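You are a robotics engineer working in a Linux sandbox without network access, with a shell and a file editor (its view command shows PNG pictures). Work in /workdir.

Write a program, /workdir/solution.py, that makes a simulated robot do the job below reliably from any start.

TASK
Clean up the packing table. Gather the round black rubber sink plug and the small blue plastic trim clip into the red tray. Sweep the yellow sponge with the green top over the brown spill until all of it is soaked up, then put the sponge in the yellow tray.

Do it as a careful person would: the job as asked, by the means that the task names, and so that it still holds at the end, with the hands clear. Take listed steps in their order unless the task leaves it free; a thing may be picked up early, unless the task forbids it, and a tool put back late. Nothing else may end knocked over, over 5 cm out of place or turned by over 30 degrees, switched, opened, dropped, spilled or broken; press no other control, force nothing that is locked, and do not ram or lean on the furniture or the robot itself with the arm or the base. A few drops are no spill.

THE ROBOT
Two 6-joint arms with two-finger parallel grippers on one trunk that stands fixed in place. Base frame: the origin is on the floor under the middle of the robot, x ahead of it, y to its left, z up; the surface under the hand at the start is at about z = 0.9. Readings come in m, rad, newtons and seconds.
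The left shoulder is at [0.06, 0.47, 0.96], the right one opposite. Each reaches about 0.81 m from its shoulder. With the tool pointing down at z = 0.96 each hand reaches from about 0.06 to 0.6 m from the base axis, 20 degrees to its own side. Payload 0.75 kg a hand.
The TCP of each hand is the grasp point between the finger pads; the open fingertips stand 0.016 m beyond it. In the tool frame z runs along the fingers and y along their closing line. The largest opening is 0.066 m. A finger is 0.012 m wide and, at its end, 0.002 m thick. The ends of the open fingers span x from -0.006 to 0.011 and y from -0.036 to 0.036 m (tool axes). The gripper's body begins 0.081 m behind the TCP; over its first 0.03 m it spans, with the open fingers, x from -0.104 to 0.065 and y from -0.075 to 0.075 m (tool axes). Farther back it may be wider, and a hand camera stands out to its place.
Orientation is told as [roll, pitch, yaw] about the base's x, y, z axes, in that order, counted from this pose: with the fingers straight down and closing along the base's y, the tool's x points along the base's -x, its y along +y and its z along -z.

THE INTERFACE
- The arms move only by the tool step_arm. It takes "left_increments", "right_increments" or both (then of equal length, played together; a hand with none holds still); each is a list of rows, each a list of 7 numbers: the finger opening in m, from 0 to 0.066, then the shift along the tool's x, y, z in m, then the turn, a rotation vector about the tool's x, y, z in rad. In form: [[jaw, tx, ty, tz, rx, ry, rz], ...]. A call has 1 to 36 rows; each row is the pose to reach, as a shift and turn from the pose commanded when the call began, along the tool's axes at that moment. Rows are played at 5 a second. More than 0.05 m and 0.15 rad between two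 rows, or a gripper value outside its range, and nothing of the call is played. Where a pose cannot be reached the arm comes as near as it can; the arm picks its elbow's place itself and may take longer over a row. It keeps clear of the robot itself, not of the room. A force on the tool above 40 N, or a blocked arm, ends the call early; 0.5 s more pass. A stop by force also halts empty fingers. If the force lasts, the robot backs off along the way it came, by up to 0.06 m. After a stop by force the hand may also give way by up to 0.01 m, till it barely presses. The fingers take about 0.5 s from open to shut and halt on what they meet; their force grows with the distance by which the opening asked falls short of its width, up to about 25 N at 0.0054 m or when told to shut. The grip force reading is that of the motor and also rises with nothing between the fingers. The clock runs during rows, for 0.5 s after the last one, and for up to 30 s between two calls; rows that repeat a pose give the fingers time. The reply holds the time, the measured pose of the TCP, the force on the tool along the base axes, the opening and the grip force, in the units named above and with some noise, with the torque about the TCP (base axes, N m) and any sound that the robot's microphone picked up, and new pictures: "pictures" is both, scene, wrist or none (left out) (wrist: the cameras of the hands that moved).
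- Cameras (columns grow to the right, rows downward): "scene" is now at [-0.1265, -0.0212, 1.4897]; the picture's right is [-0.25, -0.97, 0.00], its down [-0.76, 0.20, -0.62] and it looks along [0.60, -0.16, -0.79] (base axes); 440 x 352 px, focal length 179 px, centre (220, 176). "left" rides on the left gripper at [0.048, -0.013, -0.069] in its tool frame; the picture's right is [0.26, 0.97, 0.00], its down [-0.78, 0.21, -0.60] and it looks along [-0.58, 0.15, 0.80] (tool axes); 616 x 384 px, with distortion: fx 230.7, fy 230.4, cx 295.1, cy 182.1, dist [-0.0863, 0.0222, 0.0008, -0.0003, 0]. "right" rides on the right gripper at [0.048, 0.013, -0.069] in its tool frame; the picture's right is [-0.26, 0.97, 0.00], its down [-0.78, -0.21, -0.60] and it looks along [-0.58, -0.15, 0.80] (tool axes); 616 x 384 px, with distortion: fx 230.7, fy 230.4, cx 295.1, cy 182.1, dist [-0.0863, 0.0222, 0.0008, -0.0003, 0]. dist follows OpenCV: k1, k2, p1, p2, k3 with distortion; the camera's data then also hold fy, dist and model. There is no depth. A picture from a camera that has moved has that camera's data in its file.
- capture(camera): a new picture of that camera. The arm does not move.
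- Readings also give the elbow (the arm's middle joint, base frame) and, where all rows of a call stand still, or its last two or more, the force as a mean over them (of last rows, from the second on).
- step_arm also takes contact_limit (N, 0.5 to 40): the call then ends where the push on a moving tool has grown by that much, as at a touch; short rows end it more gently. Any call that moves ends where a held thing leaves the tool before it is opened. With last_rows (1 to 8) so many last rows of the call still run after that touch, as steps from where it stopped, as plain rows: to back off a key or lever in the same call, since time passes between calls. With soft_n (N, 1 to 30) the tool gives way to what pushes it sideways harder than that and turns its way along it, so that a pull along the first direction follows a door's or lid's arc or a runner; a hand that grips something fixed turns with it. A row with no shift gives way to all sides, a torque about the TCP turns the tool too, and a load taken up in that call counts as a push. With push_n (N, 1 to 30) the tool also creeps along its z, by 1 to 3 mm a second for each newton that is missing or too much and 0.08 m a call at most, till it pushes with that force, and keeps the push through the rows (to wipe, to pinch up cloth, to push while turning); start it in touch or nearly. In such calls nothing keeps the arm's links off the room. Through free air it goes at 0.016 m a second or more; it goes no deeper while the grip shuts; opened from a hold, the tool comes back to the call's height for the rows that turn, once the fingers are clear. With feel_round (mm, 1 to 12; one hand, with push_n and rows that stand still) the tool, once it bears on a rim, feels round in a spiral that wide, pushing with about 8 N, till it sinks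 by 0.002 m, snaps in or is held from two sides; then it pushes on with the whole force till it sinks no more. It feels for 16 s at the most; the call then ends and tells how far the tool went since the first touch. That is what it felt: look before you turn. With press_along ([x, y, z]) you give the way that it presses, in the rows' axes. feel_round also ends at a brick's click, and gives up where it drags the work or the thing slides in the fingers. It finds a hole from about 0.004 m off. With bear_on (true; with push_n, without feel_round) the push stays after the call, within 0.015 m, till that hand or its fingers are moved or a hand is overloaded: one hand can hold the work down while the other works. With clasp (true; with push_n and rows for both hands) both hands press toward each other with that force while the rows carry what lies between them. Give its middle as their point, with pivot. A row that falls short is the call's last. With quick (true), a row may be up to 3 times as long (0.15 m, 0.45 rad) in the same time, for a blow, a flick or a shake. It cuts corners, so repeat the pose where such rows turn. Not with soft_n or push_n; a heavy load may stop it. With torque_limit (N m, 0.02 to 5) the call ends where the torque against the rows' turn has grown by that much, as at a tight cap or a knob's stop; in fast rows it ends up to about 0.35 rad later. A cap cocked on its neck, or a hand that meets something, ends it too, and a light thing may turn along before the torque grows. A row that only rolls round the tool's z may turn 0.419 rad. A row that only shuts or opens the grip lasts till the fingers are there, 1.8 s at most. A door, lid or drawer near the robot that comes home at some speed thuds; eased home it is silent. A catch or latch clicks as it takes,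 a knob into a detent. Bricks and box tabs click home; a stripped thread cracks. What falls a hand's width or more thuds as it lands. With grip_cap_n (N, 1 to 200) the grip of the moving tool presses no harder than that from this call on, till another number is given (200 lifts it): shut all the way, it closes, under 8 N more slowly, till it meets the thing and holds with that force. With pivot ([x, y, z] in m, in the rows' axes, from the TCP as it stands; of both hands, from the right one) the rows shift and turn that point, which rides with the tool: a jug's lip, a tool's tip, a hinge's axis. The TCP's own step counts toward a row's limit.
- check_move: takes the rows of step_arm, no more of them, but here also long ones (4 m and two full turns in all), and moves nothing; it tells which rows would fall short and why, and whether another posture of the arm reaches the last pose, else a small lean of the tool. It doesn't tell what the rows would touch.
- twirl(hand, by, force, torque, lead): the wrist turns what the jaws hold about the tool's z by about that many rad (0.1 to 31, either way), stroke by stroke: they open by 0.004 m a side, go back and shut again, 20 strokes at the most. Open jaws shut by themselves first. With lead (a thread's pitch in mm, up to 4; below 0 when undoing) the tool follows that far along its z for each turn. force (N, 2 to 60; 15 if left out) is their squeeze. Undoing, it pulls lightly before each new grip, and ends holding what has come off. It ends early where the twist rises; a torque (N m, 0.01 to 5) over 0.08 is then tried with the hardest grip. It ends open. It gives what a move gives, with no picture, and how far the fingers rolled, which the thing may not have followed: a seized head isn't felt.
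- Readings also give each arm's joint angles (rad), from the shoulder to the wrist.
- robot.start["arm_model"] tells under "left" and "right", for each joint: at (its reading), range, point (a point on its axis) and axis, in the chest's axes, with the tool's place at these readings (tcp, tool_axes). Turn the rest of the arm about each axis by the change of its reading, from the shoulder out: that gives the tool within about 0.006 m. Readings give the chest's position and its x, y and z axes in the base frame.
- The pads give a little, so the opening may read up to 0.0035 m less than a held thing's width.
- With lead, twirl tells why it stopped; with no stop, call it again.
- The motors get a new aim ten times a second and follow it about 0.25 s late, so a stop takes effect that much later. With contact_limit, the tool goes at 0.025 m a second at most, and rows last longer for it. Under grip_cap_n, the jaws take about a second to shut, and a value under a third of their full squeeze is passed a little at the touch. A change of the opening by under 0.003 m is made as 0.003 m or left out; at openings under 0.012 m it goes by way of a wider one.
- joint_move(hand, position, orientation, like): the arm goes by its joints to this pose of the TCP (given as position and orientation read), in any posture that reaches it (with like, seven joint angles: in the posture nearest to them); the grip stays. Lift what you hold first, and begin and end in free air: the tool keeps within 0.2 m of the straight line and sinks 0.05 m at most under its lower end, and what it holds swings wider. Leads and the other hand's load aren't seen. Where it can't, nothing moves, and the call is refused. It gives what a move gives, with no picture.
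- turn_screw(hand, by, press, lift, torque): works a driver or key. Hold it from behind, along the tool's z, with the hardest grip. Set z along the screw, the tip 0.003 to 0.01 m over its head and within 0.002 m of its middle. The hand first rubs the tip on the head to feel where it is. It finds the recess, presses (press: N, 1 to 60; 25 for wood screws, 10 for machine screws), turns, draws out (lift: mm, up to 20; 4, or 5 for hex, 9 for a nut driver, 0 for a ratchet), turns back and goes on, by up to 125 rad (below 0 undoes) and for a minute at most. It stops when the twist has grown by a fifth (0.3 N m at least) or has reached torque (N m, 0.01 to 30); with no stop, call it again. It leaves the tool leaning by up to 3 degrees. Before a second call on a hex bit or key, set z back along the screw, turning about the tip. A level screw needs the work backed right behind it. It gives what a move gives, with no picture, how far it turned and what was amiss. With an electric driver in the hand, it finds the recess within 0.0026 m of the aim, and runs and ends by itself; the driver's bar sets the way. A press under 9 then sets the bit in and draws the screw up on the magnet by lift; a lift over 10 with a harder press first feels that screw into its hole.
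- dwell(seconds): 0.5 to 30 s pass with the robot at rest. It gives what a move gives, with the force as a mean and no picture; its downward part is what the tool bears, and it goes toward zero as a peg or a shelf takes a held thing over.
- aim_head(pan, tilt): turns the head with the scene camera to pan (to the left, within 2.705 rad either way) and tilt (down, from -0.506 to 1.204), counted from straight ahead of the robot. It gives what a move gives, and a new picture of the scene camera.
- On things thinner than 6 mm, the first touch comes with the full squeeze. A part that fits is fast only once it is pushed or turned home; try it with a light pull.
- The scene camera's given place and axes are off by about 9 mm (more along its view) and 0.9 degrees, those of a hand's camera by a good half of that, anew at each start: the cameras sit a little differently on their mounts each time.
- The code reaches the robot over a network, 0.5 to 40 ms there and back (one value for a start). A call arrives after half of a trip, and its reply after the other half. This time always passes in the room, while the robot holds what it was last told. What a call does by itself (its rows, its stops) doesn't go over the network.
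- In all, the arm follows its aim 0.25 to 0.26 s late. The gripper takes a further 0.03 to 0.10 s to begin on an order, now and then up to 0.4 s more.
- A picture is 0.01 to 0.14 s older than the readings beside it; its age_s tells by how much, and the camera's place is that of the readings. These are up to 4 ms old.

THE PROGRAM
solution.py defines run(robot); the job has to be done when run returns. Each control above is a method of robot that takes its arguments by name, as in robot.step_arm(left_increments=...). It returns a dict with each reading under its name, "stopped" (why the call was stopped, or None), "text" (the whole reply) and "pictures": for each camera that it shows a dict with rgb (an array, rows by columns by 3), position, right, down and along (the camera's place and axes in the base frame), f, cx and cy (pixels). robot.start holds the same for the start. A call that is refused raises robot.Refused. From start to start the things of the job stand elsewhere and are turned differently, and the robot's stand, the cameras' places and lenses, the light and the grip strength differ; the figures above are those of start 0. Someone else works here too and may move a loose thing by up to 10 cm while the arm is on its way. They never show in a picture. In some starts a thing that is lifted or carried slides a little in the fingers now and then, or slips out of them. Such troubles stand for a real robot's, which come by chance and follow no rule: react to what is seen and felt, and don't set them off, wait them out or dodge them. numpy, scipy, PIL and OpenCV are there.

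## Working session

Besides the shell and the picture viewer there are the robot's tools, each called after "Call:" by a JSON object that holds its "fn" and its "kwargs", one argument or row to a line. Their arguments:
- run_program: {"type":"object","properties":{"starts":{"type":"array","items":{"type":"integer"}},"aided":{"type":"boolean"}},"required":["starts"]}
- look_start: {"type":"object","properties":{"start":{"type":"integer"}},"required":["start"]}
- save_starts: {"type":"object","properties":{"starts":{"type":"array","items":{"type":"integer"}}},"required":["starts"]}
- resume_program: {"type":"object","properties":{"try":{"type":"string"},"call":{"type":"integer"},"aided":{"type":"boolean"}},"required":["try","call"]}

Start 0 reads:
t: 0.0
left_position: [0.2686, 0.6386, 1.1179]
left_orientation: [-0.014, 0.023, 0.002]
left_force: [-0.8, -0.2, 0.5]
left_torque: [-0.05, 0.02, -0.04]
left_grip_width: 0.066
left_finger_force: 0.1
left_joint angles: [-0.677, -0.267, 0.0, 1.662, -0.003, 1.775, -0.677]
left_elbow: [0.0429, 0.4561, 1.265]
right_position: [0.2631, -0.1218, 1.1262]
right_orientation: [-0.009, 0.005, -0.001]
right_force: [0.3, -0.4, 0.1]
right_torque: [-0.05, 0.02, 0.01]
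right_grip_width: 0.066
right_finger_force: 0.1
right_joint angles: [1.044, 0.195, 0.0, 1.094, 0.002, 1.862, 1.044]
right_elbow: [0.119, -0.3689, 1.2429]
chest position: [-0.0001, -0.0001, 0.96]
chest axes: [[1.0, 0.0, 0.0], [0.0, 1.0, 0.0], [0.0, 0.0, 1.0]]
head pan, tilt: [-0.257, 0.904]
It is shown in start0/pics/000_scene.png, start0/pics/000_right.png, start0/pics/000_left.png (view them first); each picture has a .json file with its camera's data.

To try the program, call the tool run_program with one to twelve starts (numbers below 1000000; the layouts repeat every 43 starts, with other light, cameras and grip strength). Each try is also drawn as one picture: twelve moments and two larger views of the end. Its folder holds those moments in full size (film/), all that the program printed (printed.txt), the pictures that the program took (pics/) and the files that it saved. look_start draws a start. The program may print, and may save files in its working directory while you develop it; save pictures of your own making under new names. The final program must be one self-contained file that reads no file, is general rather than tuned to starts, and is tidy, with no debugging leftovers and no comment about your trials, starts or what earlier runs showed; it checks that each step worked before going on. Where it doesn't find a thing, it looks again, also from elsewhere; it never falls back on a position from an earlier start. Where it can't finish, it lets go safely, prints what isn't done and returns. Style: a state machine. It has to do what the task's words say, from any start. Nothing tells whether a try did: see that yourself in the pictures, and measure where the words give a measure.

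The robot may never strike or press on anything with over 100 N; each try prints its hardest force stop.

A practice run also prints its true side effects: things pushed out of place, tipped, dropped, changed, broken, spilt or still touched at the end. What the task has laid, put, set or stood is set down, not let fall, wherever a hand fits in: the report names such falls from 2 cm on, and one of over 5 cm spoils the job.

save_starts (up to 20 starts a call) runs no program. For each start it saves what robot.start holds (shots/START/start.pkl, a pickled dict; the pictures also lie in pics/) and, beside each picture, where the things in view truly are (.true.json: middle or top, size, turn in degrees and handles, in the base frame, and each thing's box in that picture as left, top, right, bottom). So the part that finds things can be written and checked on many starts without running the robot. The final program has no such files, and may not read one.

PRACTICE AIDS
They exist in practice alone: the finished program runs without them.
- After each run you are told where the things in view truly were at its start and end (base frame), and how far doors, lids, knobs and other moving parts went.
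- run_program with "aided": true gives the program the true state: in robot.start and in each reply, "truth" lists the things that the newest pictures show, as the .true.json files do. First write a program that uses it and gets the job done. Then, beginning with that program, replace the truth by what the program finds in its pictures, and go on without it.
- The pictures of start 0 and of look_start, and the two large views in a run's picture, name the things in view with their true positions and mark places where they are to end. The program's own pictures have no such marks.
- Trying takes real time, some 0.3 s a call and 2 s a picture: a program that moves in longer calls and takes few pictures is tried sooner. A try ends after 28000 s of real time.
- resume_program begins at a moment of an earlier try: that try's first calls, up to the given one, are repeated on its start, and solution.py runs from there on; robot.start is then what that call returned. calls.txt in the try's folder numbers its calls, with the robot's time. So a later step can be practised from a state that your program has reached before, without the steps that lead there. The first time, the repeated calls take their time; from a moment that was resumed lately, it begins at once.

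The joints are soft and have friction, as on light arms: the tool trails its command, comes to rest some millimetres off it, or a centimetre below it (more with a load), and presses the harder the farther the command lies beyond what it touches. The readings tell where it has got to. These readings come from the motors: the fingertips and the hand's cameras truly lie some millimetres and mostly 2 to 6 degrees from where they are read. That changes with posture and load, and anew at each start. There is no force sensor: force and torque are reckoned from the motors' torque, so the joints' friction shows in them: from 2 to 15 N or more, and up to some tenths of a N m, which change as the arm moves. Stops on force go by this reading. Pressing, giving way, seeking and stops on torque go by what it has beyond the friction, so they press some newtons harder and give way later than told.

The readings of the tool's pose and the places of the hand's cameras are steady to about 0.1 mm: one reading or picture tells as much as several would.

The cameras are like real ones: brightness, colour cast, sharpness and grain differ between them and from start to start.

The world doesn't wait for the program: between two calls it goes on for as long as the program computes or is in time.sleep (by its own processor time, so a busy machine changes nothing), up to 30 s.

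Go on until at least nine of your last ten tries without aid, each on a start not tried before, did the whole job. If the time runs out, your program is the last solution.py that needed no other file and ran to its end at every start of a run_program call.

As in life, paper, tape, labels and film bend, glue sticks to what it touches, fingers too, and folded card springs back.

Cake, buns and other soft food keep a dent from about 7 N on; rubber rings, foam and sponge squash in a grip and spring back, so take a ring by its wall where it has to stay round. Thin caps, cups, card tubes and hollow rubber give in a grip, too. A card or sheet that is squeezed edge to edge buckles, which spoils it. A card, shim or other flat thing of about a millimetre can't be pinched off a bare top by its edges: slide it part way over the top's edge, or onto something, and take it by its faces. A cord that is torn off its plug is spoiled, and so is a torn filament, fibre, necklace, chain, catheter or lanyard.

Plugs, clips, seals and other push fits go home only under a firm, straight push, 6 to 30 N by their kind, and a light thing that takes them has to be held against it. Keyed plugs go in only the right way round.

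```bash
cd /workdir; ls -laR . | head -50; cat start0/pics/*.json; nproc; python3 -V; pip list 2>/dev/null
```

```text
.:
total 16
drwxr-xr-x  4 agent agent 4096 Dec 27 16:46 .
drwxr-xr-x 22 root  root  4096 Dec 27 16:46 ..
drwxr-xr-x  2 agent agent 4096 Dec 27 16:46 pics
drwxr-xr-x  3 agent agent 4096 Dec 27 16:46 start0

./pics:
total 8
drwxr-xr-x 2 agent agent 4096 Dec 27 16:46 .
drwxr-xr-x 4 agent agent 4096 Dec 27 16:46 ..

./start0:
total 12
drwxr-xr-x 3 agent agent 4096 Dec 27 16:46 .
drwxr-xr-x 4 agent agent 4096 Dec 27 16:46 ..
drwxr-xr-x 2 agent agent 4096 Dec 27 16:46 pics

./start0/pics:
total 852
drwxr-xr-x 2 agent agent   4096 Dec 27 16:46 .
drwxr-xr-x 3 agent agent   4096 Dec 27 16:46 ..
-rw-r--r-- 1 agent agent    277 Jan  1  1970 000_left.json
-rw-r--r-- 1 agent agent 270491 Jan  1  1970 000_left.png
-rw-r--r-- 1 agent agent    278 Jan  1  1970 000_right.json
-rw-r--r-- 1 agent agent 326839 Jan  1  1970 000_right.png
-rw-r--r-- 1 agent agent    195 Jan  1  1970 000_scene.json
-rw-r--r-- 1 agent agent 248554 Jan  1  1970 000_scene.png
{"position": [0.2225, 0.6267, 1.1887], "right": [-0.258, 0.9661, -0.0079], "down": [0.7885, 0.2153, 0.5761], "along": [0.5583, 0.1424, -0.8173], "f": 230.7, "cx": 295.1, "cy": 182.1, "fy": 230.4, "dist": [-0.0863, 0.0222, 0.0008, -0.0003, 0], "model": "radial", "age_s": 0.023}{"position": [0.2156, -0.109, 1.1959], "right": [0.257, 0.9663, -0.0085], "down": [0.7785, -0.2018, 0.5943], "along": [0.5726, -0.1594, -0.8042], "f": 230.7, "cx": 295.1, "cy": 182.1, "fy": 230.4, "dist": [-0.0863, 0.0222, 0.0008, -0.0003, 0], "model": "radial", "age_s": 0.041}{"position": [-0.1265, -0.0212, 1.4897], "right": [-0.2546, -0.967, 0.0], "down": [-0.7595, 0.2, -0.619], "along": [0.5986, -0.1576, -0.7854], "f": 178.6, "cx": 220.0, "cy": 176.0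, "age_s": 0.05}2
Python 3.13.15
```

View /workdir/start0/pics/000_scene.png

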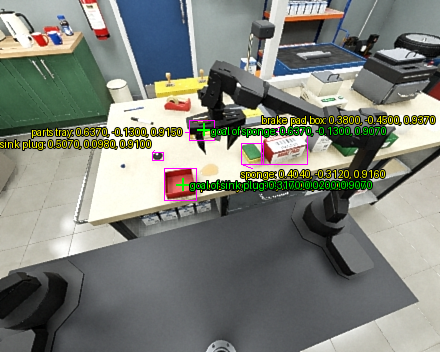

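View /workdir/start0/pics/000_right.png

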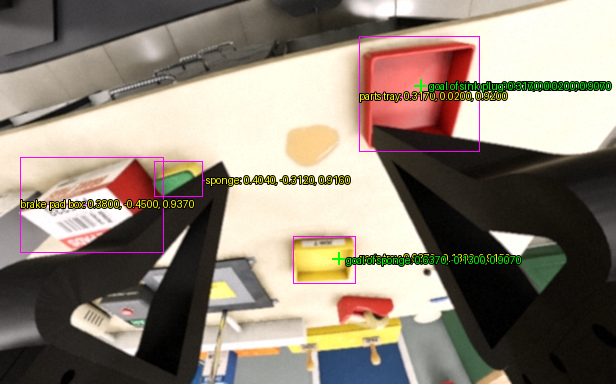

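View /workdir/start0/pics/000_left.png

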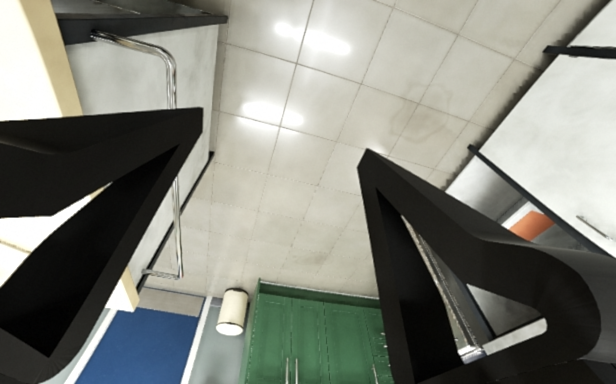

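Call:
{"fn": "save_starts", "kwargs": {
  "starts": [0,1,2,3,4,5,6,7,8,9,10,11,12,13,14,15,16,17,18,19]
}}

```text
shots/0: start.pkl, pics/000_scene.true.json, pics/000_right.true.json, pics/000_left.true.json
shots/1: start.pkl, pics/000_scene.true.json, pics/000_right.true.json, pics/000_left.true.json
shots/2: start.pkl, pics/000_scene.true.json, pics/000_right.true.json, pics/000_left.true.json
shots/3: start.pkl, pics/000_scene.true.json, pics/000_right.true.json, pics/000_left.true.json
shots/4: start.pkl, pics/000_scene.true.json, pics/000_right.true.json, pics/000_left.true.json
shots/5: start.pkl, pics/000_scene.true.json, pics/000_right.true.json, pics/000_left.true.json
shots/6: start.pkl, pics/000_scene.true.json, pics/000_right.true.json, pics/000_left.true.json
shots/7: start.pkl, pics/000_scene.true.json, pics/000_right.true.json, pics/000_left.true.json
shots/8: start.pkl, pics/000_scene.true.json, pics/000_right.true.json, pics/000_left.true.json
shots/9: start.pkl, pics/000_scene.true.json, pics/000_right.true.json, pics/000_left.true.json
shots/10: start.pkl, pics/000_scene.true.json, pics/000_right.true.json, pics/000_left.true.json
shots/11: start.pkl, pics/000_scene.true.json, pics/000_right.true.json, pics/000_left.true.json
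shots/12: start.pkl, pics/000_scene.true.json, pics/000_right.true.json, pics/000_left.true.json
shots/13: start.pkl, pics/000_scene.true.json, pics/000_right.true.json, pics/000_left.true.json
shots/14: start.pkl, pics/000_scene.true.json, pics/000_right.true.json, pics/000_left.true.json
shots/15: start.pkl, pics/000_scene.true.json, pics/000_right.true.json, pics/000_left.true.json
shots/16: start.pkl, pics/000_scene.true.json, pics/000_right.true.json, pics/000_left.true.json
shots/17: start.pkl, pics/000_scene.true.json, pics/000_right.true.json, pics/000_left.true.json
shots/18: start.pkl, pics/000_scene.true.json, pics/000_right.true.json, pics/000_left.true.json
shots/19: start.pkl, pics/000_scene.true.json, pics/000_right.true.json, pics/000_left.true.json
```

```bash
cd /workdir; ls -R shots | head -40; ls pics | head; python3 -c "import numpy, scipy, cv2, PIL; print(numpy.__version__, scipy.__version__, cv2.__version__, PIL.__version__)"; python3 -c "import matplotlib; print(matplotlib.__version__)"; python3 -c "import sklearn"; python3 -c "import torch"; free -g
```

```text
shots:
0
1
10
11
12
13
14
15
16
17
18
19
2
3
4
5
6
7
8
9

shots/0:
pics
start.pkl

shots/0/pics:
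000_left.json
000_left.png
000_left.true.json
000_right.json
000_right.png
000_right.true.json
000_scene.json
000_scene.png
000_scene.true.json

shots/1:
pics
start.pkl
2.3.5 1.16.1 4.12.0 12.3.0
               total        used        free      shared  buff/cache   available
Mem:               3           0           3           0           0           3
Swap:              0           0           0Traceback (most recent call last):
  File "<string>", line 1, in <module>
    import matplotlib; print(matplotlib.__version__)
    ^^^^^^^^^^^^^^^^^
ModuleNotFoundError: No module named 'matplotlib'
Traceback (most recent call last):
  File "<string>", line 1, in <module>
    import sklearn
ModuleNotFoundError: No module named 'sklearn'
Traceback (most recent call last):
  File "<string>", line 1, in <module>
    import torch
ModuleNotFoundError: No module named 'torch'
```

```bash
cd /workdir; cat shots/0/pics/*.true.json; python3 -c "
import pickle
s=pickle.load(open('shots/0/start.pkl','rb'))
for k,v in s.items():
    if k=='pictures':
        for c,p in v.items(): print(c,{a:(b if a!='rgb' else b.shape) for a,b in p.items()})
    else: print(k,':',v)
"
```

```text
{"time_s": 0.0, "things": [{"name": "parts tray", "centre": [0.317, 0.02, 0.92], "size": [0.11, 0.11, 0.04], "yaw": 177.0, "tilt": 0, "foot_top_z": [0.9, 0.94]}, {"name": "sink plug", "centre": [0.507, 0.098, 0.91], "size": [0.047, 0.047, 0.021], "yaw": 132.0, "tilt": 0, "foot_top_z": [0.9, 0.921]}, {"name": "sponge", "centre": [0.404, -0.312, 0.916], "corners": [[0.357, -0.287, 0.929], [0.362, -0.346, 0.903], [0.451, -0.337, 0.903], [0.446, -0.278, 0.917]], "top_z": 0.932}, {"name": "parts tray", "centre": [0.637, -0.13, 0.915], "size": [0.12, 0.12, 0.03], "yaw": -99.0, "tilt": 0, "foot_top_z": [0.9, 0.93]}, {"name":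 "brake pad box", "centre": [0.38, -0.45, 0.937], "size": [0.16, 0.09, 0.075], "yaw": -86.0, "tilt": 0, "foot_top_z": [0.9, 0.975]}]}{"time_s": 0.0, "things": [{"name": "parts tray", "centre": [0.317, 0.02, 0.92], "size": [0.11, 0.11, 0.04], "yaw": 177.0, "tilt": 0, "foot_top_z": [0.9, 0.94], "box": [359, 36, 479, 151]}, {"name": "sink plug", "centre": [0.507, 0.098, 0.91], "size": [0.047, 0.047, 0.021], "yaw": 132.0, "tilt": 0, "foot_top_z": [0.9, 0.921]}, {"name": "sponge", "centre": [0.404, -0.312, 0.916], "corners": [[0.357, -0.287, 0.929], [0.362, -0.346, 0.903], [0.451, -0.337, 0.903], [0.446, -0.278, 0.917]], "top_z": 0.932, "box": [154, 161, 202, 196]}, {"name": "parts tray", "centre": [0.637, -0.13, 0.915], "size": [0.12, 0.12, 0.03], "yaw": -99.0, "tilt": 0, "foot_top_z": [0.9, 0.93], "box": [293, 236, 355, 283]}, {"name": "brake pad box", "centre": [0.38, -0.45, 0.937], "size": [0.16, 0.09, 0.075], "yaw": -86.0, "tilt": 0, "foot_top_z": [0.9, 0.975], "box": [20, 157, 163, 252]}]}{"time_s": 0.0, "things": [{"name": "parts tray", "centre": [0.317, 0.02, 0.92], "size": [0.11, 0.11, 0.04], "yaw": 177.0, "tilt": 0, "foot_top_z": [0.9, 0.94], "box": [164, 168, 196, 200]}, {"name": "sink plug", "centre": [0.507, 0.098, 0.91], "size": [0.047, 0.047, 0.021], "yaw": 132.0, "tilt": 0, "foot_top_z": [0.9, 0.921], "box": [152, 152, 163, 160]}, {"name": "sponge", "centre": [0.404, -0.312, 0.916], "corners": [[0.357, -0.287, 0.929], [0.362, -0.346, 0.903], [0.451, -0.337, 0.903], [0.446, -0.278, 0.917]], "top_z": 0.932, "box": [241, 143, 263, 164]}, {"name": "parts tray", "centre": [0.637, -0.13, 0.915], "size": [0.12, 0.12, 0.03], "yaw": -99.0, "tilt": 0, "foot_top_z": [0.9, 0.93], "box": [189, 120, 214, 140]}, {"name": "brake pad box", "centre": [0.38, -0.45, 0.937], "size":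 [0.16, 0.09, 0.075], "yaw": -86.0, "tilt": 0, "foot_top_z": [0.9, 0.975], "box": [261, 131, 307, 164]}]}stopped : None
text : t: 0.0
left_position: [0.2686, 0.6386, 1.1179]
left_orientation: [-0.014, 0.023, 0.002]
left_force: [-0.8, -0.2, 0.5]
left_torque: [-0.05, 0.02, -0.04]
left_grip_width: 0.066
left_finger_force: 0.1
left_joint angles: [-0.677, -0.267, 0.0, 1.662, -0.003, 1.775, -0.677]
left_elbow: [0.0429, 0.4561, 1.265]
right_position: [0.2631, -0.1218, 1.1262]
right_orientation: [-0.009, 0.005, -0.001]
right_force: [0.3, -0.4, 0.1]
right_torque: [-0.05, 0.02, 0.01]
right_grip_width: 0.066
right_finger_force: 0.1
right_joint angles: [1.044, 0.195, 0.0, 1.094, 0.002, 1.862, 1.044]
right_elbow: [0.119, -0.3689, 1.2429]
chest position: [-0.0001, -0.0001, 0.96]
chest axes: [[1.0, 0.0, 0.0], [0.0, 1.0, 0.0], [0.0, 0.0, 1.0]]
head pan, tilt: [-0.257, 0.904]
t : 0.0
left_position : [0.2686, 0.6386, 1.1179]
left_orientation : [-0.014, 0.023, 0.002]
left_force : [-0.8, -0.2, 0.5]
left_torque : [-0.05, 0.02, -0.04]
left_grip_width : 0.066
left_finger_force : 0.1
left_joint angles : [-0.677, -0.267, 0.0, 1.662, -0.003, 1.775, -0.677]
left_elbow : [0.0429, 0.4561, 1.265]
right_position : [0.2631, -0.1218, 1.1262]
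right_orientation : [-0.009, 0.005, -0.001]
right_force : [0.3, -0.4, 0.1]
right_torque : [-0.05, 0.02, 0.01]
right_grip_width : 0.066
right_finger_force : 0.1
right_joint angles : [1.044, 0.195, 0.0, 1.094, 0.002, 1.862, 1.044]
right_elbow : [0.119, -0.3689, 1.2429]
chest position : [-0.0001, -0.0001, 0.96]
chest axes : [[1.0, 0.0, 0.0], [0.0, 1.0, 0.0], [0.0, 0.0, 1.0]]
head pan, tilt : [-0.257, 0.904]
scene {'position': array([-0.1265, -0.0212,  1.4897]), 'right': array([-0.2546, -0.967 ,  0.    ]), 'down': array([-0.7595,  0.2   , -0.619 ]), 'along': array([ 0.5986, -0.1576, -0.7854]), 'f': 178.6, 'cx': 220.0, 'cy': 176.0, 'age_s': 0.05, 'rgb': (352, 440, 3)}
right {'position': array([ 0.2156, -0.109 ,  1.1959]), 'right': array([ 0.257 ,  0.9663, -0.0085]), 'down': array([ 0.7785, -0.2018,  0.5943]), 'along': array([ 0.5726, -0.1594, -0.8042]), 'f': 230.7, 'cx': 295.1, 'cy': 182.1, 'fy': 230.4, 'dist': array([-0.0863,  0.0222,  0.0008, -0.0003,  0.    ]), 'model': 'radial', 'age_s': 0.041, 'rgb': (384, 616, 3)}
left {'position': array([0.2225, 0.6267, 1.1887]), 'right': array([-0.258 ,  0.9661, -0.0079]), 'down': array([0.7885, 0.2153, 0.5761]), 'along': array([ 0.5583,  0.1424, -0.8173]), 'f': 230.7, 'cx': 295.1, 'cy': 182.1, 'fy': 230.4, 'dist': array([-0.0863,  0.0222,  0.0008, -0.0003,  0.    ]), 'model': 'radial', 'age_s': 0.023, 'rgb': (384, 616, 3)}
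arm_model : {'left': {'at': [-0.67789, -0.26686, 0.0, 1.66138, -0.00332, 1.77448, -0.67736], 'range': [[-3.05433, 3.05433], [-1.81514, 1.22173], [0.0, 0.0], [0.03491, 3.10669], [-3.05433, 3.05433], [-1.8326, 2.19911], [-3.05433, 3.05433]], 'point': [[0.06, 0.47, -0.0481], [0.06, 0.47, 0.0], [0.06, 0.47, 0.0], [0.0431, 0.4564, 0.3051], [0.1965, 0.5799, 0.3402], [0.2731, 0.6416, 0.3577], [0.2707, 0.6401, 0.253]], 'axis': [[0.0, 0.0, -1.0], [-0.6272, 0.7789, 0.0], [0.0, 0.0, 0.0], [-0.6272, 0.7789, 0.0], [-0.7668, -0.6175, -0.1754], [-0.6276, 0.7785, 0.0033], [0.0234, 0.0147, 0.9996]], 'slides': [False, False, False, False, False, False, False], 'tcp': [0.2685, 0.6387, 0.158], 'tool_axes': [[-0.9997, -0.0018, 0.0227], [-0.0021, 0.9999, -0.0146], [-0.0226, -0.0147, -0.9996]]}, 'right': {'at': [1.04301, 0.19618, 0.0, 1.0938, 0.00087, 1.86174, 1.04336], 'range': [[-3.05433, 3.05433], [-1.81514, 1.22173], [0.0, 0.0], [0.03491, 3.10669], [-3.05433, 3.05433], [-1.8326, 2.19911], [-3.05433, 3.05433]], 'point': [[0.06, -0.47, -0.048], [0.06, -0.47, 0.0], [0.06, -0.47, 0.0], [0.1189, -0.369, 0.2826], [0.2157, -0.203, 0.3381], [0.264, -0.12, 0.3658], [0.2634, -0.1209, 0.2611]], 'axis': [[0.0, 0.0, 1.0], [-0.8639, 0.5036, 0.0], [0.0, 0.0, 0.0], [-0.8639, 0.5036, 0.0], [0.4839, 0.83, 0.2772], [-0.864, 0.5034, 0.0008], [-0.0058, -0.0082, -1.0]], 'slides': [False, False, False, False, False, False, False], 'tcp': [0.263, -0.1217, 0.1661], 'tool_axes': [[-1.0, 0.0009, 0.005], [0.0008, 1.0, -0.0082], [-0.005, -0.0082, -1.0]]}}
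```

```bash
cd /workdir; mkdir -p tmp; cat > mont.py <<'E'
import sys, cv2, numpy as np
def montage(ims, cols, out, scale=1, labels=None):
    h=max(i.shape[0] for i in ims); w=max(i.shape[1] for i in ims)
    rows=(len(ims)+cols-1)//cols
    M=np.zeros((rows*h,cols*w,3),np.uint8)
    for k,i in enumerate(ims):
        i=i.copy()
        if labels: cv2.putText(i,str(labels[k]),(3,14),cv2.FONT_HERSHEY_SIMPLEX,0.5,(255,0,255),1)
        M[k//cols*h:k//cols*h+i.shape[0],k%cols*w:k%cols*w+i.shape[1]]=i
    if scale!=1: M=cv2.resize(M,None,fx=scale,fy=scale,interpolation=cv2.INTER_CUBIC if scale>1 else cv2.INTER_AREA)
    cv2.imwrite(out,M)
if __name__=='__main__':
    out=sys.argv[1]; cols=int(sys.argv[2]); sc=float(sys.argv[3])
    montage([cv2.imread(f) for f in sys.argv[4:]],cols,out,sc,[f[-28:] for f in sys.argv[4:]])
E
python3 mont.py tmp/a.png 4 1 $(for i in $(seq 0 11); do echo shots/$i/pics/000_scene.png; done); python3 mont.py tmp/b.png 3 1 $(for i in $(seq 0 11); do echo shots/$i/pics/000_right.png; done)
```

```text
(no output)
```

View /workdir/tmp/a.png

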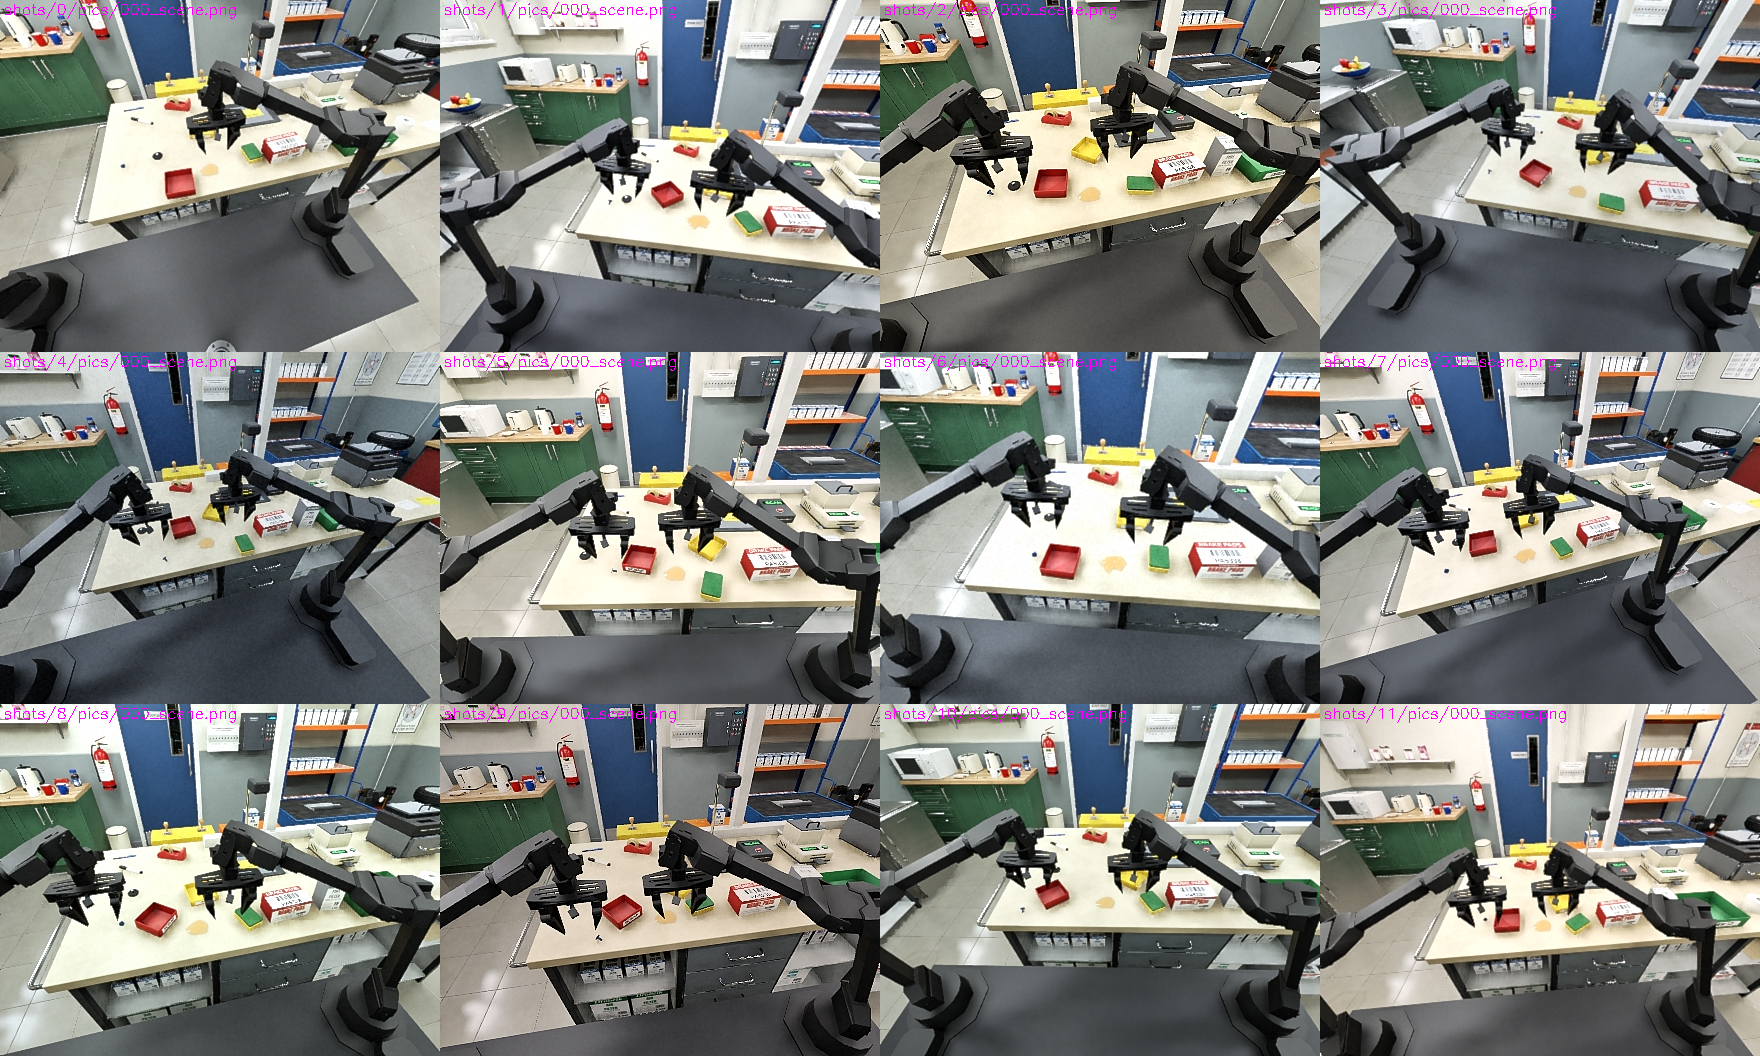

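View /workdir/tmp/b.png

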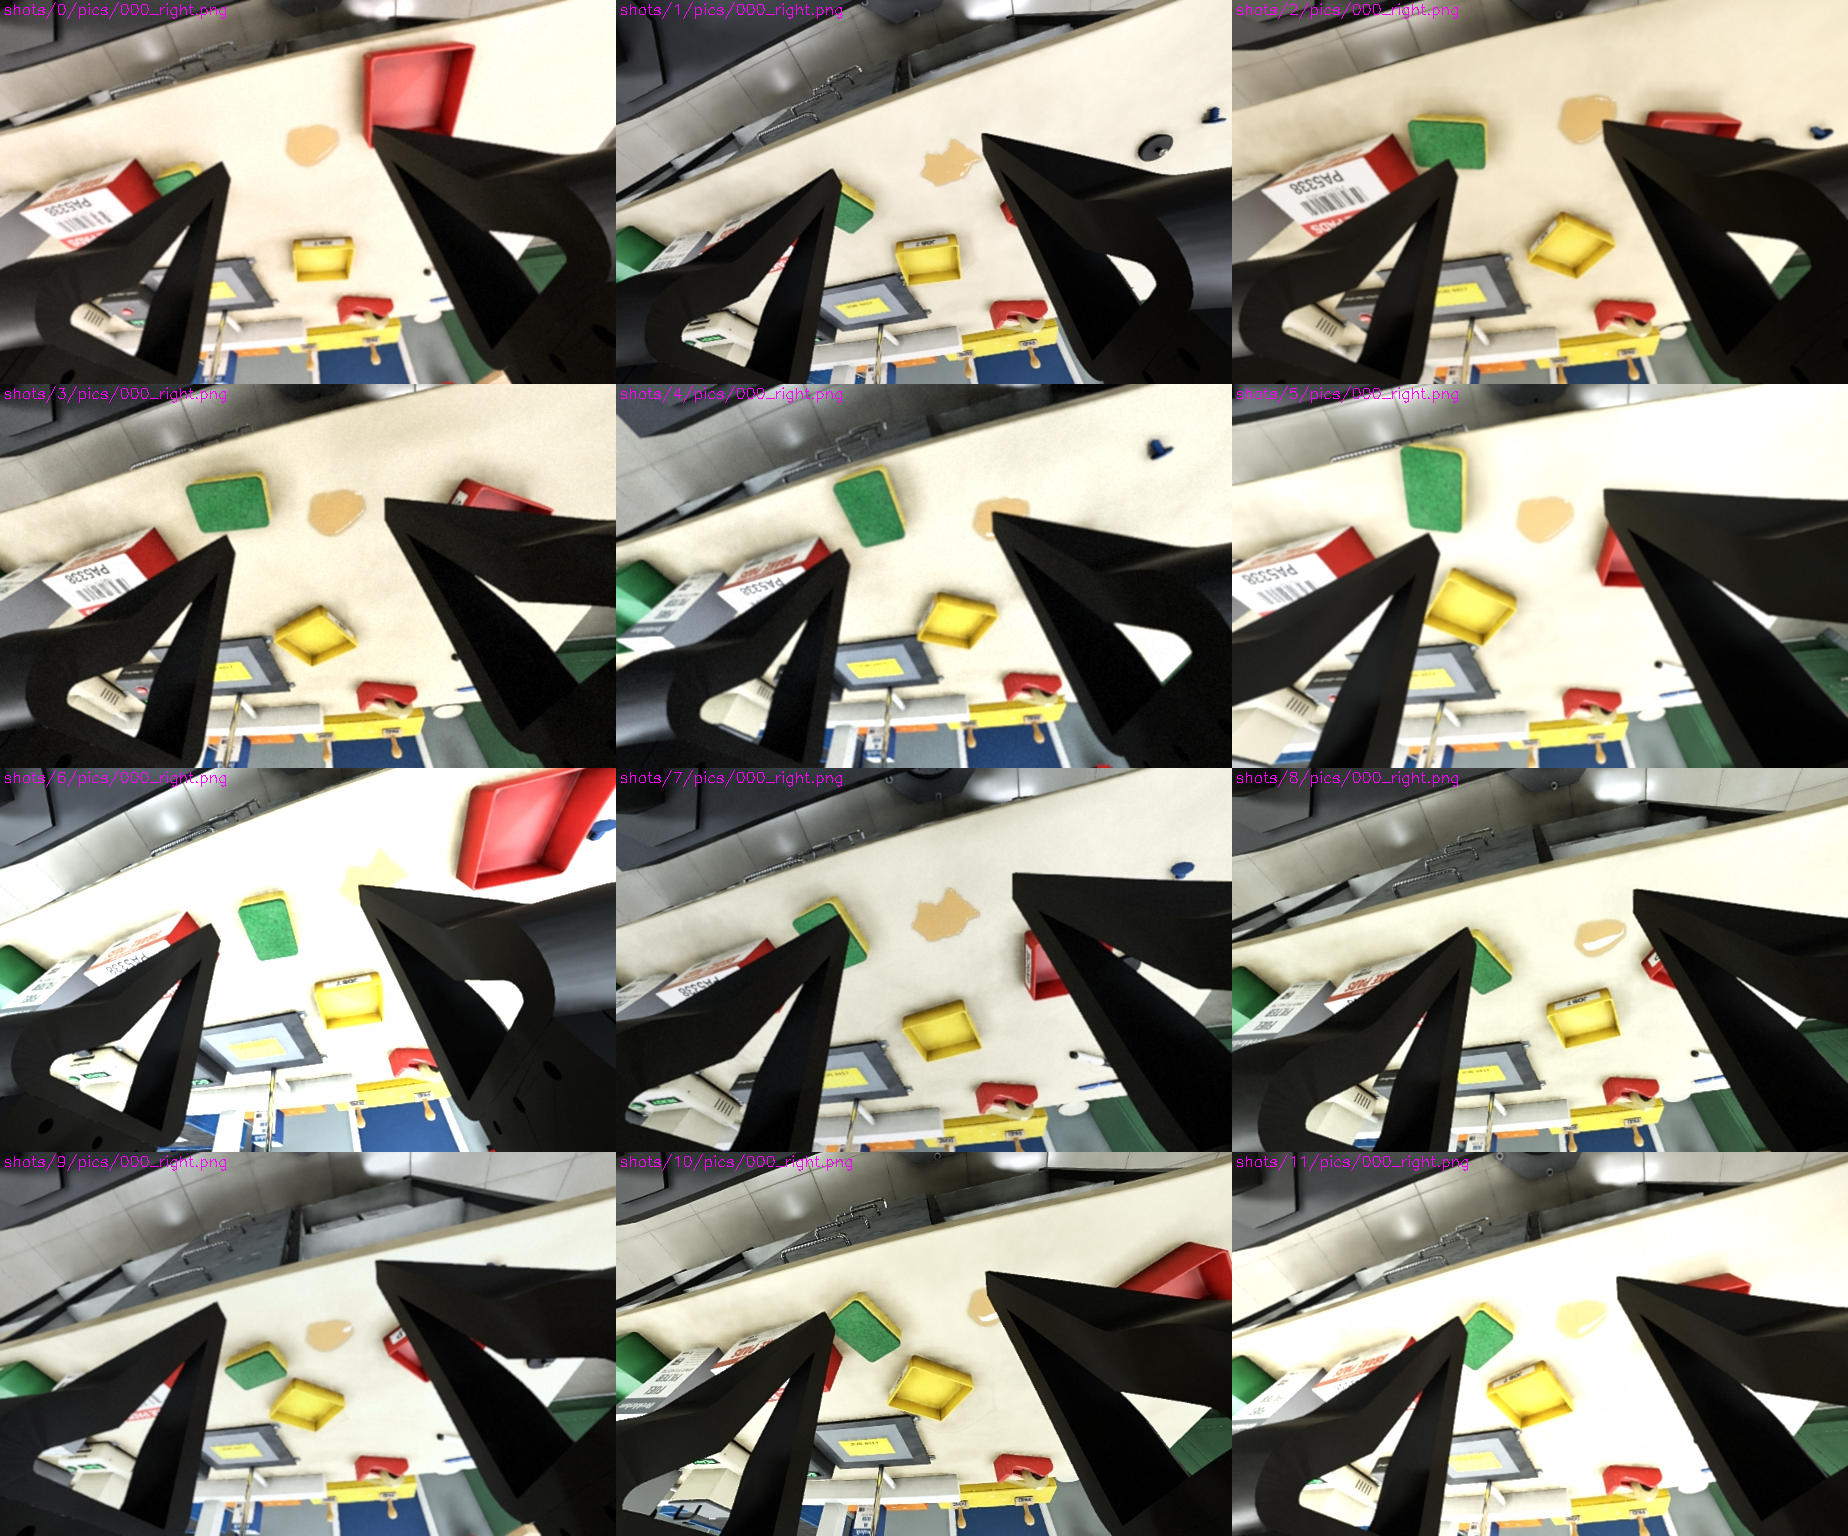

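```bash
cd /workdir; python3 -c "
import json,pickle,numpy as np
for i in range(20):
    T={}
    for c in ['scene','right','left']:
        for t in json.load(open(f'shots/{i}/pics/000_{c}.true.json'))['things']:
            T[t['name']+str(t.get('size',[''])[0] if 'tray' in t['name'] else '')]=t
    s=pickle.load(open(f'shots/{i}/start.pkl','rb'))
    print('--',i,'L',s['left_position'],s['left_orientation'],'R',s['right_position'],s['head pan, tilt'],[ (round(p['f'])) for p in s['pictures'].values()], s['pictures']['scene']['position'])
    for k,t in sorted(T.items()): print('   ',k,t['centre'],t.get('size'),t.get('yaw'),t.get('tilt'),t.get('foot_top_z'),t.get('top_z'))
"
```

```text
-- 0 L [0.2686, 0.6386, 1.1179] [-0.014, 0.023, 0.002] R [0.2631, -0.1218, 1.1262] [-0.257, 0.904] [179, 231, 231] [-0.1265 -0.0212  1.4897]
    brake pad box [0.38, -0.45, 0.937] [0.16, 0.09, 0.075] -86.0 0 [0.9, 0.975] None
    parts tray0.11 [0.317, 0.02, 0.92] [0.11, 0.11, 0.04] 177.0 0 [0.9, 0.94] None
    parts tray0.12 [0.637, -0.13, 0.915] [0.12, 0.12, 0.03] -99.0 0 [0.9, 0.93] None
    sink plug [0.507, 0.098, 0.91] [0.047, 0.047, 0.021] 132.0 0 [0.9, 0.921] None
    sponge [0.404, -0.312, 0.916] None None None None 0.932
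-- 1 L [0.3051, 0.1817, 1.1267] [0.007, 0.007, 0.0] R [0.2791, -0.0802, 1.1258] [0.157, 0.658] [198, 231, 231] [-0.1116  0.0151  1.5119]
    brake pad box [0.43, -0.4, 0.937] [0.16, 0.09, 0.075] -86.0 0 [0.9, 0.975] None
    parts tray0.11 [0.539, 0.078, 0.92] [0.11, 0.11, 0.04] 39.0 0 [0.9, 0.94] None
    parts tray0.12 [0.622, -0.154, 0.915] [0.12, 0.12, 0.03] -99.0 0 [0.9, 0.93] None
    sink plug [0.496, 0.253, 0.91] [0.047, 0.047, 0.021] -90.0 0 [0.9, 0.921] None
    sponge [0.421, -0.244, 0.916] None None None None 0.932
    trim clip [0.464, 0.32, 0.909] [0.024, 0.023, 0.019] -179.0 0 [0.9, 0.919] None
-- 2 L [0.2723, 0.1002, 1.1255] [0.012, 0.007, -0.002] R [0.304, -0.1832, 1.1267] [-0.229, 0.798] [209, 231, 231] [-0.1196 -0.0204  1.4989]
    brake pad box [0.38, -0.45, 0.937] [0.16, 0.09, 0.075] -86.0 0 [0.9, 0.975] None
    parts tray0.11 [0.437, 0.016, 0.92] [0.11, 0.11, 0.04] 168.0 0 [0.9, 0.94] None
    parts tray0.12 [0.604, -0.159, 0.915] [0.12, 0.12, 0.03] -42.0 0 [0.9, 0.93] None
    sink plug [0.47, 0.154, 0.91] [0.047, 0.047, 0.021] 16.0 0 [0.9, 0.921] None
    sponge [0.356, -0.293, 0.916] None None None None 0.932
    trim clip [0.452, 0.233, 0.909] [0.024, 0.023, 0.019] -128.0 0 [0.9, 0.919] None
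-- 3 L [0.2984, 0.1909, 1.1268] [0.007, 0.007, -0.002] R [0.2796, -0.078, 1.1262] [0.194, 0.82] [178, 231, 231] [-0.1202  0.017   1.4969]
    brake pad box [0.38, -0.4, 0.937] [0.16, 0.09, 0.075] -86.0 0 [0.9, 0.975] None
    parts tray0.11 [0.426, 0.131, 0.92] [0.11, 0.11, 0.04] -27.0 0 [0.9, 0.94] None
    parts tray0.12 [0.617, -0.133, 0.915] [0.12, 0.12, 0.03] -152.0 0 [0.9, 0.93] None
    sink plug [0.665, 0.199, 0.91] [0.047, 0.047, 0.021] -20.0 0 [0.9, 0.921] None
    sponge [0.319, -0.189, 0.916] None None None None 0.932
    trim clip [0.403, 0.346, 0.909] [0.024, 0.023, 0.019] 179.0 0 [0.9, 0.919] None
-- 4 L [0.2792, 0.0806, 1.1261] [0.01, 0.005, -0.002] R [0.2957, -0.1951, 1.1271] [-0.269, 0.747] [166, 231, 231] [-0.1179 -0.0246  1.5035]
    brake pad box [0.43, -0.45, 0.937] [0.16, 0.09, 0.075] -86.0 0 [0.9, 0.975] None
    parts tray0.11 [0.538, -0.014, 0.92] [0.11, 0.11, 0.04] 8.0 0 [0.9, 0.94] None
    parts tray0.12 [0.619, -0.206, 0.915] [0.12, 0.12, 0.03] -33.0 0 [0.9, 0.93] None
    sink plug [0.579, 0.187, 0.91] [0.047, 0.047, 0.021] 46.0 0 [0.9, 0.921] None
    sponge [0.353, -0.273, 0.916] None None None None 0.932
    trim clip [0.366, 0.077, 0.909] [0.024, 0.023, 0.019] -149.0 0 [0.9, 0.919] None
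-- 5 L [0.2601, 0.1295, 1.126] [0.01, 0.006, 0.0] R [0.2798, -0.0779, 1.1257] [-0.012, 0.682] [204, 231, 231] [-1.1140e-01 -1.3000e-03  1.5096e+00]
    brake pad box [0.38, -0.4, 0.937] [0.16, 0.09, 0.075] -86.0 0 [0.9, 0.975] None
    parts tray0.11 [0.427, 0.074, 0.92] [0.11, 0.11, 0.04] -103.0 0 [0.9, 0.94] None
    parts tray0.12 [0.505, -0.204, 0.915] [0.12, 0.12, 0.03] -43.0 0 [0.9, 0.93] None
    sink plug [0.463, 0.301, 0.91] [0.047, 0.047, 0.021] -143.0 0 [0.9, 0.921] None
    sponge [0.302, -0.181, 0.916] None None None None 0.932
    trim clip [0.381, 0.169, 0.909] [0.024, 0.023, 0.019] -91.0 0 [0.9, 0.919] None
-- 6 L [0.3067, 0.1772, 1.1271] [0.005, 0.004, 0.0] R [0.2746, -0.0938, 1.1262] [0.068, 0.75] [227, 231, 231] [-0.115   0.0062  1.5032]
    brake pad box [0.38, -0.35, 0.937] [0.16, 0.09, 0.075] -86.0 0 [0.9, 0.975] None
    parts tray0.11 [0.349, 0.16, 0.92] [0.11, 0.11, 0.04] 175.0 0 [0.9, 0.94] None
    parts tray0.12 [0.596, -0.08, 0.915] [0.12, 0.12, 0.03] -93.0 0 [0.9, 0.93] None
    sink plug [0.578, 0.256, 0.91] [0.047, 0.047, 0.021] -68.0 0 [0.9, 0.921] None
    sponge [0.388, -0.161, 0.916] None None None None 0.932
    trim clip [0.384, 0.262, 0.909] [0.024, 0.023, 0.019] 12.0 0 [0.9, 0.919] None
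-- 7 L [0.2651, 0.1187, 1.1263] [0.009, 0.005, -0.002] R [0.2667, -0.1143, 1.1259] [-0.291, 0.733] [181, 231, 231] [-0.1178 -0.0268  1.5048]
    brake pad box [0.38, -0.45, 0.937] [0.16, 0.09, 0.075] -86.0 0 [0.9, 0.975] None
    parts tray0.11 [0.472, 0.055, 0.92] [0.11, 0.11, 0.04] 0.0 0 [0.9, 0.94] None
    parts tray0.12 [0.597, -0.155, 0.915] [0.12, 0.12, 0.03] 10.0 0 [0.9, 0.93] None
    sink plug [0.526, 0.167, 0.91] [0.047, 0.047, 0.021] -20.0 0 [0.9, 0.921] None
    sponge [0.349, -0.264, 0.916] None None None None 0.932
    trim clip [0.378, 0.203, 0.909] [0.024, 0.023, 0.019] 28.0 0 [0.9, 0.919] None
-- 8 L [0.31, 0.1716, 1.1263] [0.009, 0.008, 0.0] R [0.2611, -0.1274, 1.1269] [-0.234, 0.646] [214, 231, 231] [-0.1125 -0.0225  1.5131]
    brake pad box [0.43, -0.4, 0.937] [0.16, 0.09, 0.075] -86.0 0 [0.9, 0.975] None
    parts tray0.11 [0.476, 0.081, 0.92] [0.11, 0.11, 0.04] -38.0 0 [0.9, 0.94] None
    parts tray0.12 [0.596, -0.099, 0.915] [0.12, 0.12, 0.03] -81.0 0 [0.9, 0.93] None
    sink plug [0.665, 0.185, 0.91] [0.047, 0.047, 0.021] 162.0 0 [0.9, 0.921] None
    sponge [0.413, -0.248, 0.916] None None None None 0.932
    trim clip [0.497, 0.209, 0.909] [0.024, 0.023, 0.019] 7.0 0 [0.9, 0.919] None
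-- 9 L [0.2628, 0.1236, 1.1267] [0.009, 0.005, 0.0] R [0.2699, -0.1061, 1.1265] [-0.157, 0.628] [223, 231, 231] [-0.1104 -0.0153  1.5148]
    brake pad box [0.48, -0.45, 0.937] [0.16, 0.09, 0.075] -86.0 0 [0.9, 0.975] None
    parts tray0.11 [0.508, 0.049, 0.92] [0.11, 0.11, 0.04] -53.0 0 [0.9, 0.94] None
    parts tray0.12 [0.637, -0.189, 0.915] [0.12, 0.12, 0.03] 48.0 0 [0.9, 0.93] None
    sink plug [0.615, 0.261, 0.91] [0.047, 0.047, 0.021] -48.0 0 [0.9, 0.921] None
    sponge [0.496, -0.244, 0.916] None None None None 0.932
    trim clip [0.403, 0.127, 0.909] [0.024, 0.023, 0.019] -127.0 0 [0.9, 0.919] None
-- 10 L [0.2895, 0.2049, 1.1273] [0.007, 0.007, -0.002] R [0.2764, -0.0886, 1.1258] [0.003, 0.719] [193, 231, 231] [-1.132e-01  3.000e-04  1.506e+00]
    brake pad box [0.43, -0.35, 0.937] [0.16, 0.09, 0.075] -86.0 0 [0.9, 0.975] None
    parts tray0.11 [0.449, 0.218, 0.92] [0.11, 0.11, 0.04] 36.0 0 [0.9, 0.94] None
    parts tray0.12 [0.568, -0.135, 0.915] [0.12, 0.12, 0.03] -38.0 0 [0.9, 0.93] None
    sink plug [0.631, 0.24, 0.91] [0.047, 0.047, 0.021] -68.0 0 [0.9, 0.921] None
    sponge [0.409, -0.198, 0.916] None None None None 0.932
    trim clip [0.369, 0.324, 0.909] [0.024, 0.023, 0.019] -165.0 0 [0.9, 0.919] None
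-- 11 L [0.2637, 0.1217, 1.127] [0.009, 0.005, 0.0] R [0.2774, -0.0857, 1.1259] [-0.075, 0.609] [177, 231, 231] [-0.1086 -0.0074  1.5166]
    brake pad box [0.43, -0.4, 0.937] [0.16, 0.09, 0.075] -86.0 0 [0.9, 0.975] None
    parts tray0.11 [0.45, 0.096, 0.92] [0.11, 0.11, 0.04] 90.0 0 [0.9, 0.94] None
    parts tray0.12 [0.553, -0.172, 0.915] [0.12, 0.12, 0.03] -75.0 0 [0.9, 0.93] None
    sink plug [0.66, 0.209, 0.91] [0.047, 0.047, 0.021] -61.0 0 [0.9, 0.921] None
    sponge [0.403, -0.212, 0.916] None None None None 0.932
    trim clip [0.481, 0.203, 0.909] [0.024, 0.023, 0.019] 24.0 0 [0.9, 0.919] None
-- 12 L [0.2643, 0.1197, 1.1525] [0.011, 0.007, -0.002] R [0.2598, -0.1293, 1.1265] [-0.03, 0.925] [215, 231, 231] [-0.1252 -0.0025  1.488 ]
    brake pad box [0.38, -0.45, 0.937] [0.16, 0.09, 0.075] -86.0 0 [0.9, 0.975] None
    parts tray0.11 [0.392, 0.039, 0.92] [0.11, 0.11, 0.04] 125.0 0 [0.9, 0.94] None
    parts tray0.12 [0.597, -0.106, 0.915] [0.12, 0.12, 0.03] 66.0 0 [0.9, 0.93] None
    sink plug [0.571, 0.037, 0.91] [0.047, 0.047, 0.021] -6.0 0 [0.9, 0.921] None
    sponge [0.368, -0.282, 0.916] None None None None 0.932
    trim clip [0.317, 0.248, 0.909] [0.024, 0.023, 0.019] 75.0 0 [0.9, 0.919] None
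-- 13 L [0.2795, 0.0794, 1.1256] [0.01, 0.005, -0.002] R [0.2686, -0.1097, 1.1259] [-0.225, 0.946] [187, 231, 231] [-0.1287 -0.018   1.4863]
    brake pad box [0.38, -0.45, 0.937] [0.16, 0.09, 0.075] -86.0 0 [0.9, 0.975] None
    parts tray0.11 [0.382, 0.145, 0.92] [0.11, 0.11, 0.04] 92.0 0 [0.9, 0.94] None
    parts tray0.12 [0.666, -0.196, 0.915] [0.12, 0.12, 0.03] -8.0 0 [0.9, 0.93] None
    sink plug [0.51, 0.198, 0.91] [0.047, 0.047, 0.021] -119.0 0 [0.9, 0.921] None
    sponge [0.424, -0.292, 0.916] None None None None 0.932
    trim clip [0.262, 0.181, 0.909] [0.024, 0.023, 0.019] -55.0 0 [0.9, 0.919] None
-- 14 L [0.2796, 0.6237, 1.1188] [-0.014, 0.022, 0.0] R [0.3082, -0.1751, 1.1501] [-0.017, 0.639] [166, 231, 231] [-0.1097 -0.0017  1.5137]
    brake pad box [0.43, -0.5, 0.937] [0.16, 0.09, 0.075] -86.0 0 [0.9, 0.975] None
    parts tray0.11 [0.445, 0.023, 0.92] [0.11, 0.11, 0.04] 80.0 0 [0.9, 0.94] None
    parts tray0.12 [0.646, -0.164, 0.915] [0.12, 0.12, 0.03] 27.0 0 [0.9, 0.93] None
    sink plug [0.572, 0.09, 0.91] [0.047, 0.047, 0.021] -57.0 0 [0.9, 0.921] None
    sponge [0.426, -0.33, 0.916] None None None None 0.932
-- 15 L [0.2853, 0.0549, 1.1261] [0.009, 0.007, -0.002] R [0.3013, -0.1863, 1.1267] [0.052, 0.916] [228, 231, 231] [-0.1247  0.0043  1.4887]
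    brake pad box [0.38, -0.45, 0.937] [0.16, 0.09, 0.075] -86.0 0 [0.9, 0.975] None
    parts tray0.11 [0.465, 0.015, 0.92] [0.11, 0.11, 0.04] 74.0 0 [0.9, 0.94] None
    parts tray0.12 [0.603, -0.182, 0.915] [0.12, 0.12, 0.03] 117.0 0 [0.9, 0.93] None
    sink plug [0.545, 0.186, 0.91] [0.047, 0.047, 0.021] 14.0 0 [0.9, 0.921] None
    sponge [0.41, -0.262, 0.916] None None None None 0.932
    trim clip [0.352, 0.018, 0.909] [0.024, 0.023, 0.019] -74.0 0 [0.9, 0.919] None
-- 16 L [0.2605, 0.6485, 1.1218] [-0.018, 0.019, 0.0] R [0.2578, -0.1324, 1.1265] [-0.143, 0.817] [168, 231, 231] [-0.1194 -0.0127  1.4971]
    brake pad box [0.38, -0.45, 0.937] [0.16, 0.09, 0.075] -86.0 0 [0.9, 0.975] None
    parts tray0.11 [0.378, 0.027, 0.92] [0.11, 0.11, 0.04] 19.0 0 [0.9, 0.94] None
    parts tray0.12 [0.617, -0.16, 0.915] [0.12, 0.12, 0.03] 160.0 0 [0.9, 0.93] None
    sink plug [0.563, 0.264, 0.91] [0.047, 0.047, 0.021] -112.0 0 [0.9, 0.921] None
    sponge [0.345, -0.261, 0.916] None None None None 0.932
-- 17 L [0.2939, 0.1987, 1.1575] [0.007, 0.004, 0.0] R [0.2788, -0.0807, 1.1259] [-0.01, 0.768] [223, 231, 231] [-1.1570e-01 -1.0000e-03  1.5015e+00]
    brake pad box [0.38, -0.35, 0.937] [0.16, 0.09, 0.075] -86.0 0 [0.9, 0.975] None
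    parts tray0.11 [0.451, 0.25, 0.92] [0.11, 0.11, 0.04] -137.0 0 [0.9, 0.94] None
    parts tray0.12 [0.544, -0.135, 0.915] [0.12, 0.12, 0.03] -25.0 0 [0.9, 0.93] None
    sink plug [0.627, 0.201, 0.91] [0.047, 0.047, 0.021] -107.0 0 [0.9, 0.921] None
    sponge [0.353, -0.188, 0.916] None None None None 0.932
    trim clip [0.336, 0.311, 0.909] [0.024, 0.023, 0.019] -5.0 0 [0.9, 0.919] None
-- 18 L [0.2623, 0.1248, 1.151] [0.011, 0.007, -0.002] R [0.2664, -0.1137, 1.126] [0.106, 0.843] [180, 231, 231] [-0.1205  0.0093  1.4948]
    brake pad box [0.38, -0.4, 0.937] [0.16, 0.09, 0.075] -86.0 0 [0.9, 0.975] None
    parts tray0.11 [0.42, 0.102, 0.92] [0.11, 0.11, 0.04] 136.0 0 [0.9, 0.94] None
    parts tray0.12 [0.577, -0.169, 0.915] [0.12, 0.12, 0.03] 113.0 0 [0.9, 0.93] None
    sink plug [0.642, 0.207, 0.91] [0.047, 0.047, 0.021] -97.0 0 [0.9, 0.921] None
    sponge [0.381, -0.245, 0.916] None None None None 0.932
    trim clip [0.31, 0.103, 0.909] [0.024, 0.023, 0.019] 83.0 0 [0.9, 0.919] None
-- 19 L [0.3143, 0.165, 1.1268] [0.007, 0.007, -0.002] R [0.2769, -0.0877, 1.1253] [0.178, 0.84] [174, 231, 231] [-0.1211  0.0154  1.4952]
    brake pad box [0.43, -0.35, 0.937] [0.16, 0.09, 0.075] -86.0 0 [0.9, 0.975] None
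    parts tray0.11 [0.383, 0.127, 0.92] [0.11, 0.11, 0.04] 178.0 0 [0.9, 0.94] None
    parts tray0.12 [0.575, -0.059, 0.915] [0.12, 0.12, 0.03] 32.0 0 [0.9, 0.93] None
    sink plug [0.503, 0.118, 0.91] [0.047, 0.047, 0.021] 5.0 0 [0.9, 0.921] None
    sponge [0.379, -0.186, 0.916] None None None None 0.932
    trim clip [0.483, 0.371, 0.909] [0.024, 0.023, 0.019] -132.0 0 [0.9, 0.919] None
```

```bash
cd /workdir; python3 mont.py tmp/b.png 3 1 $(for i in $(seq 1 12); do echo shots/$i/pics/000_left.png; done)
```

```text
(no output)
```

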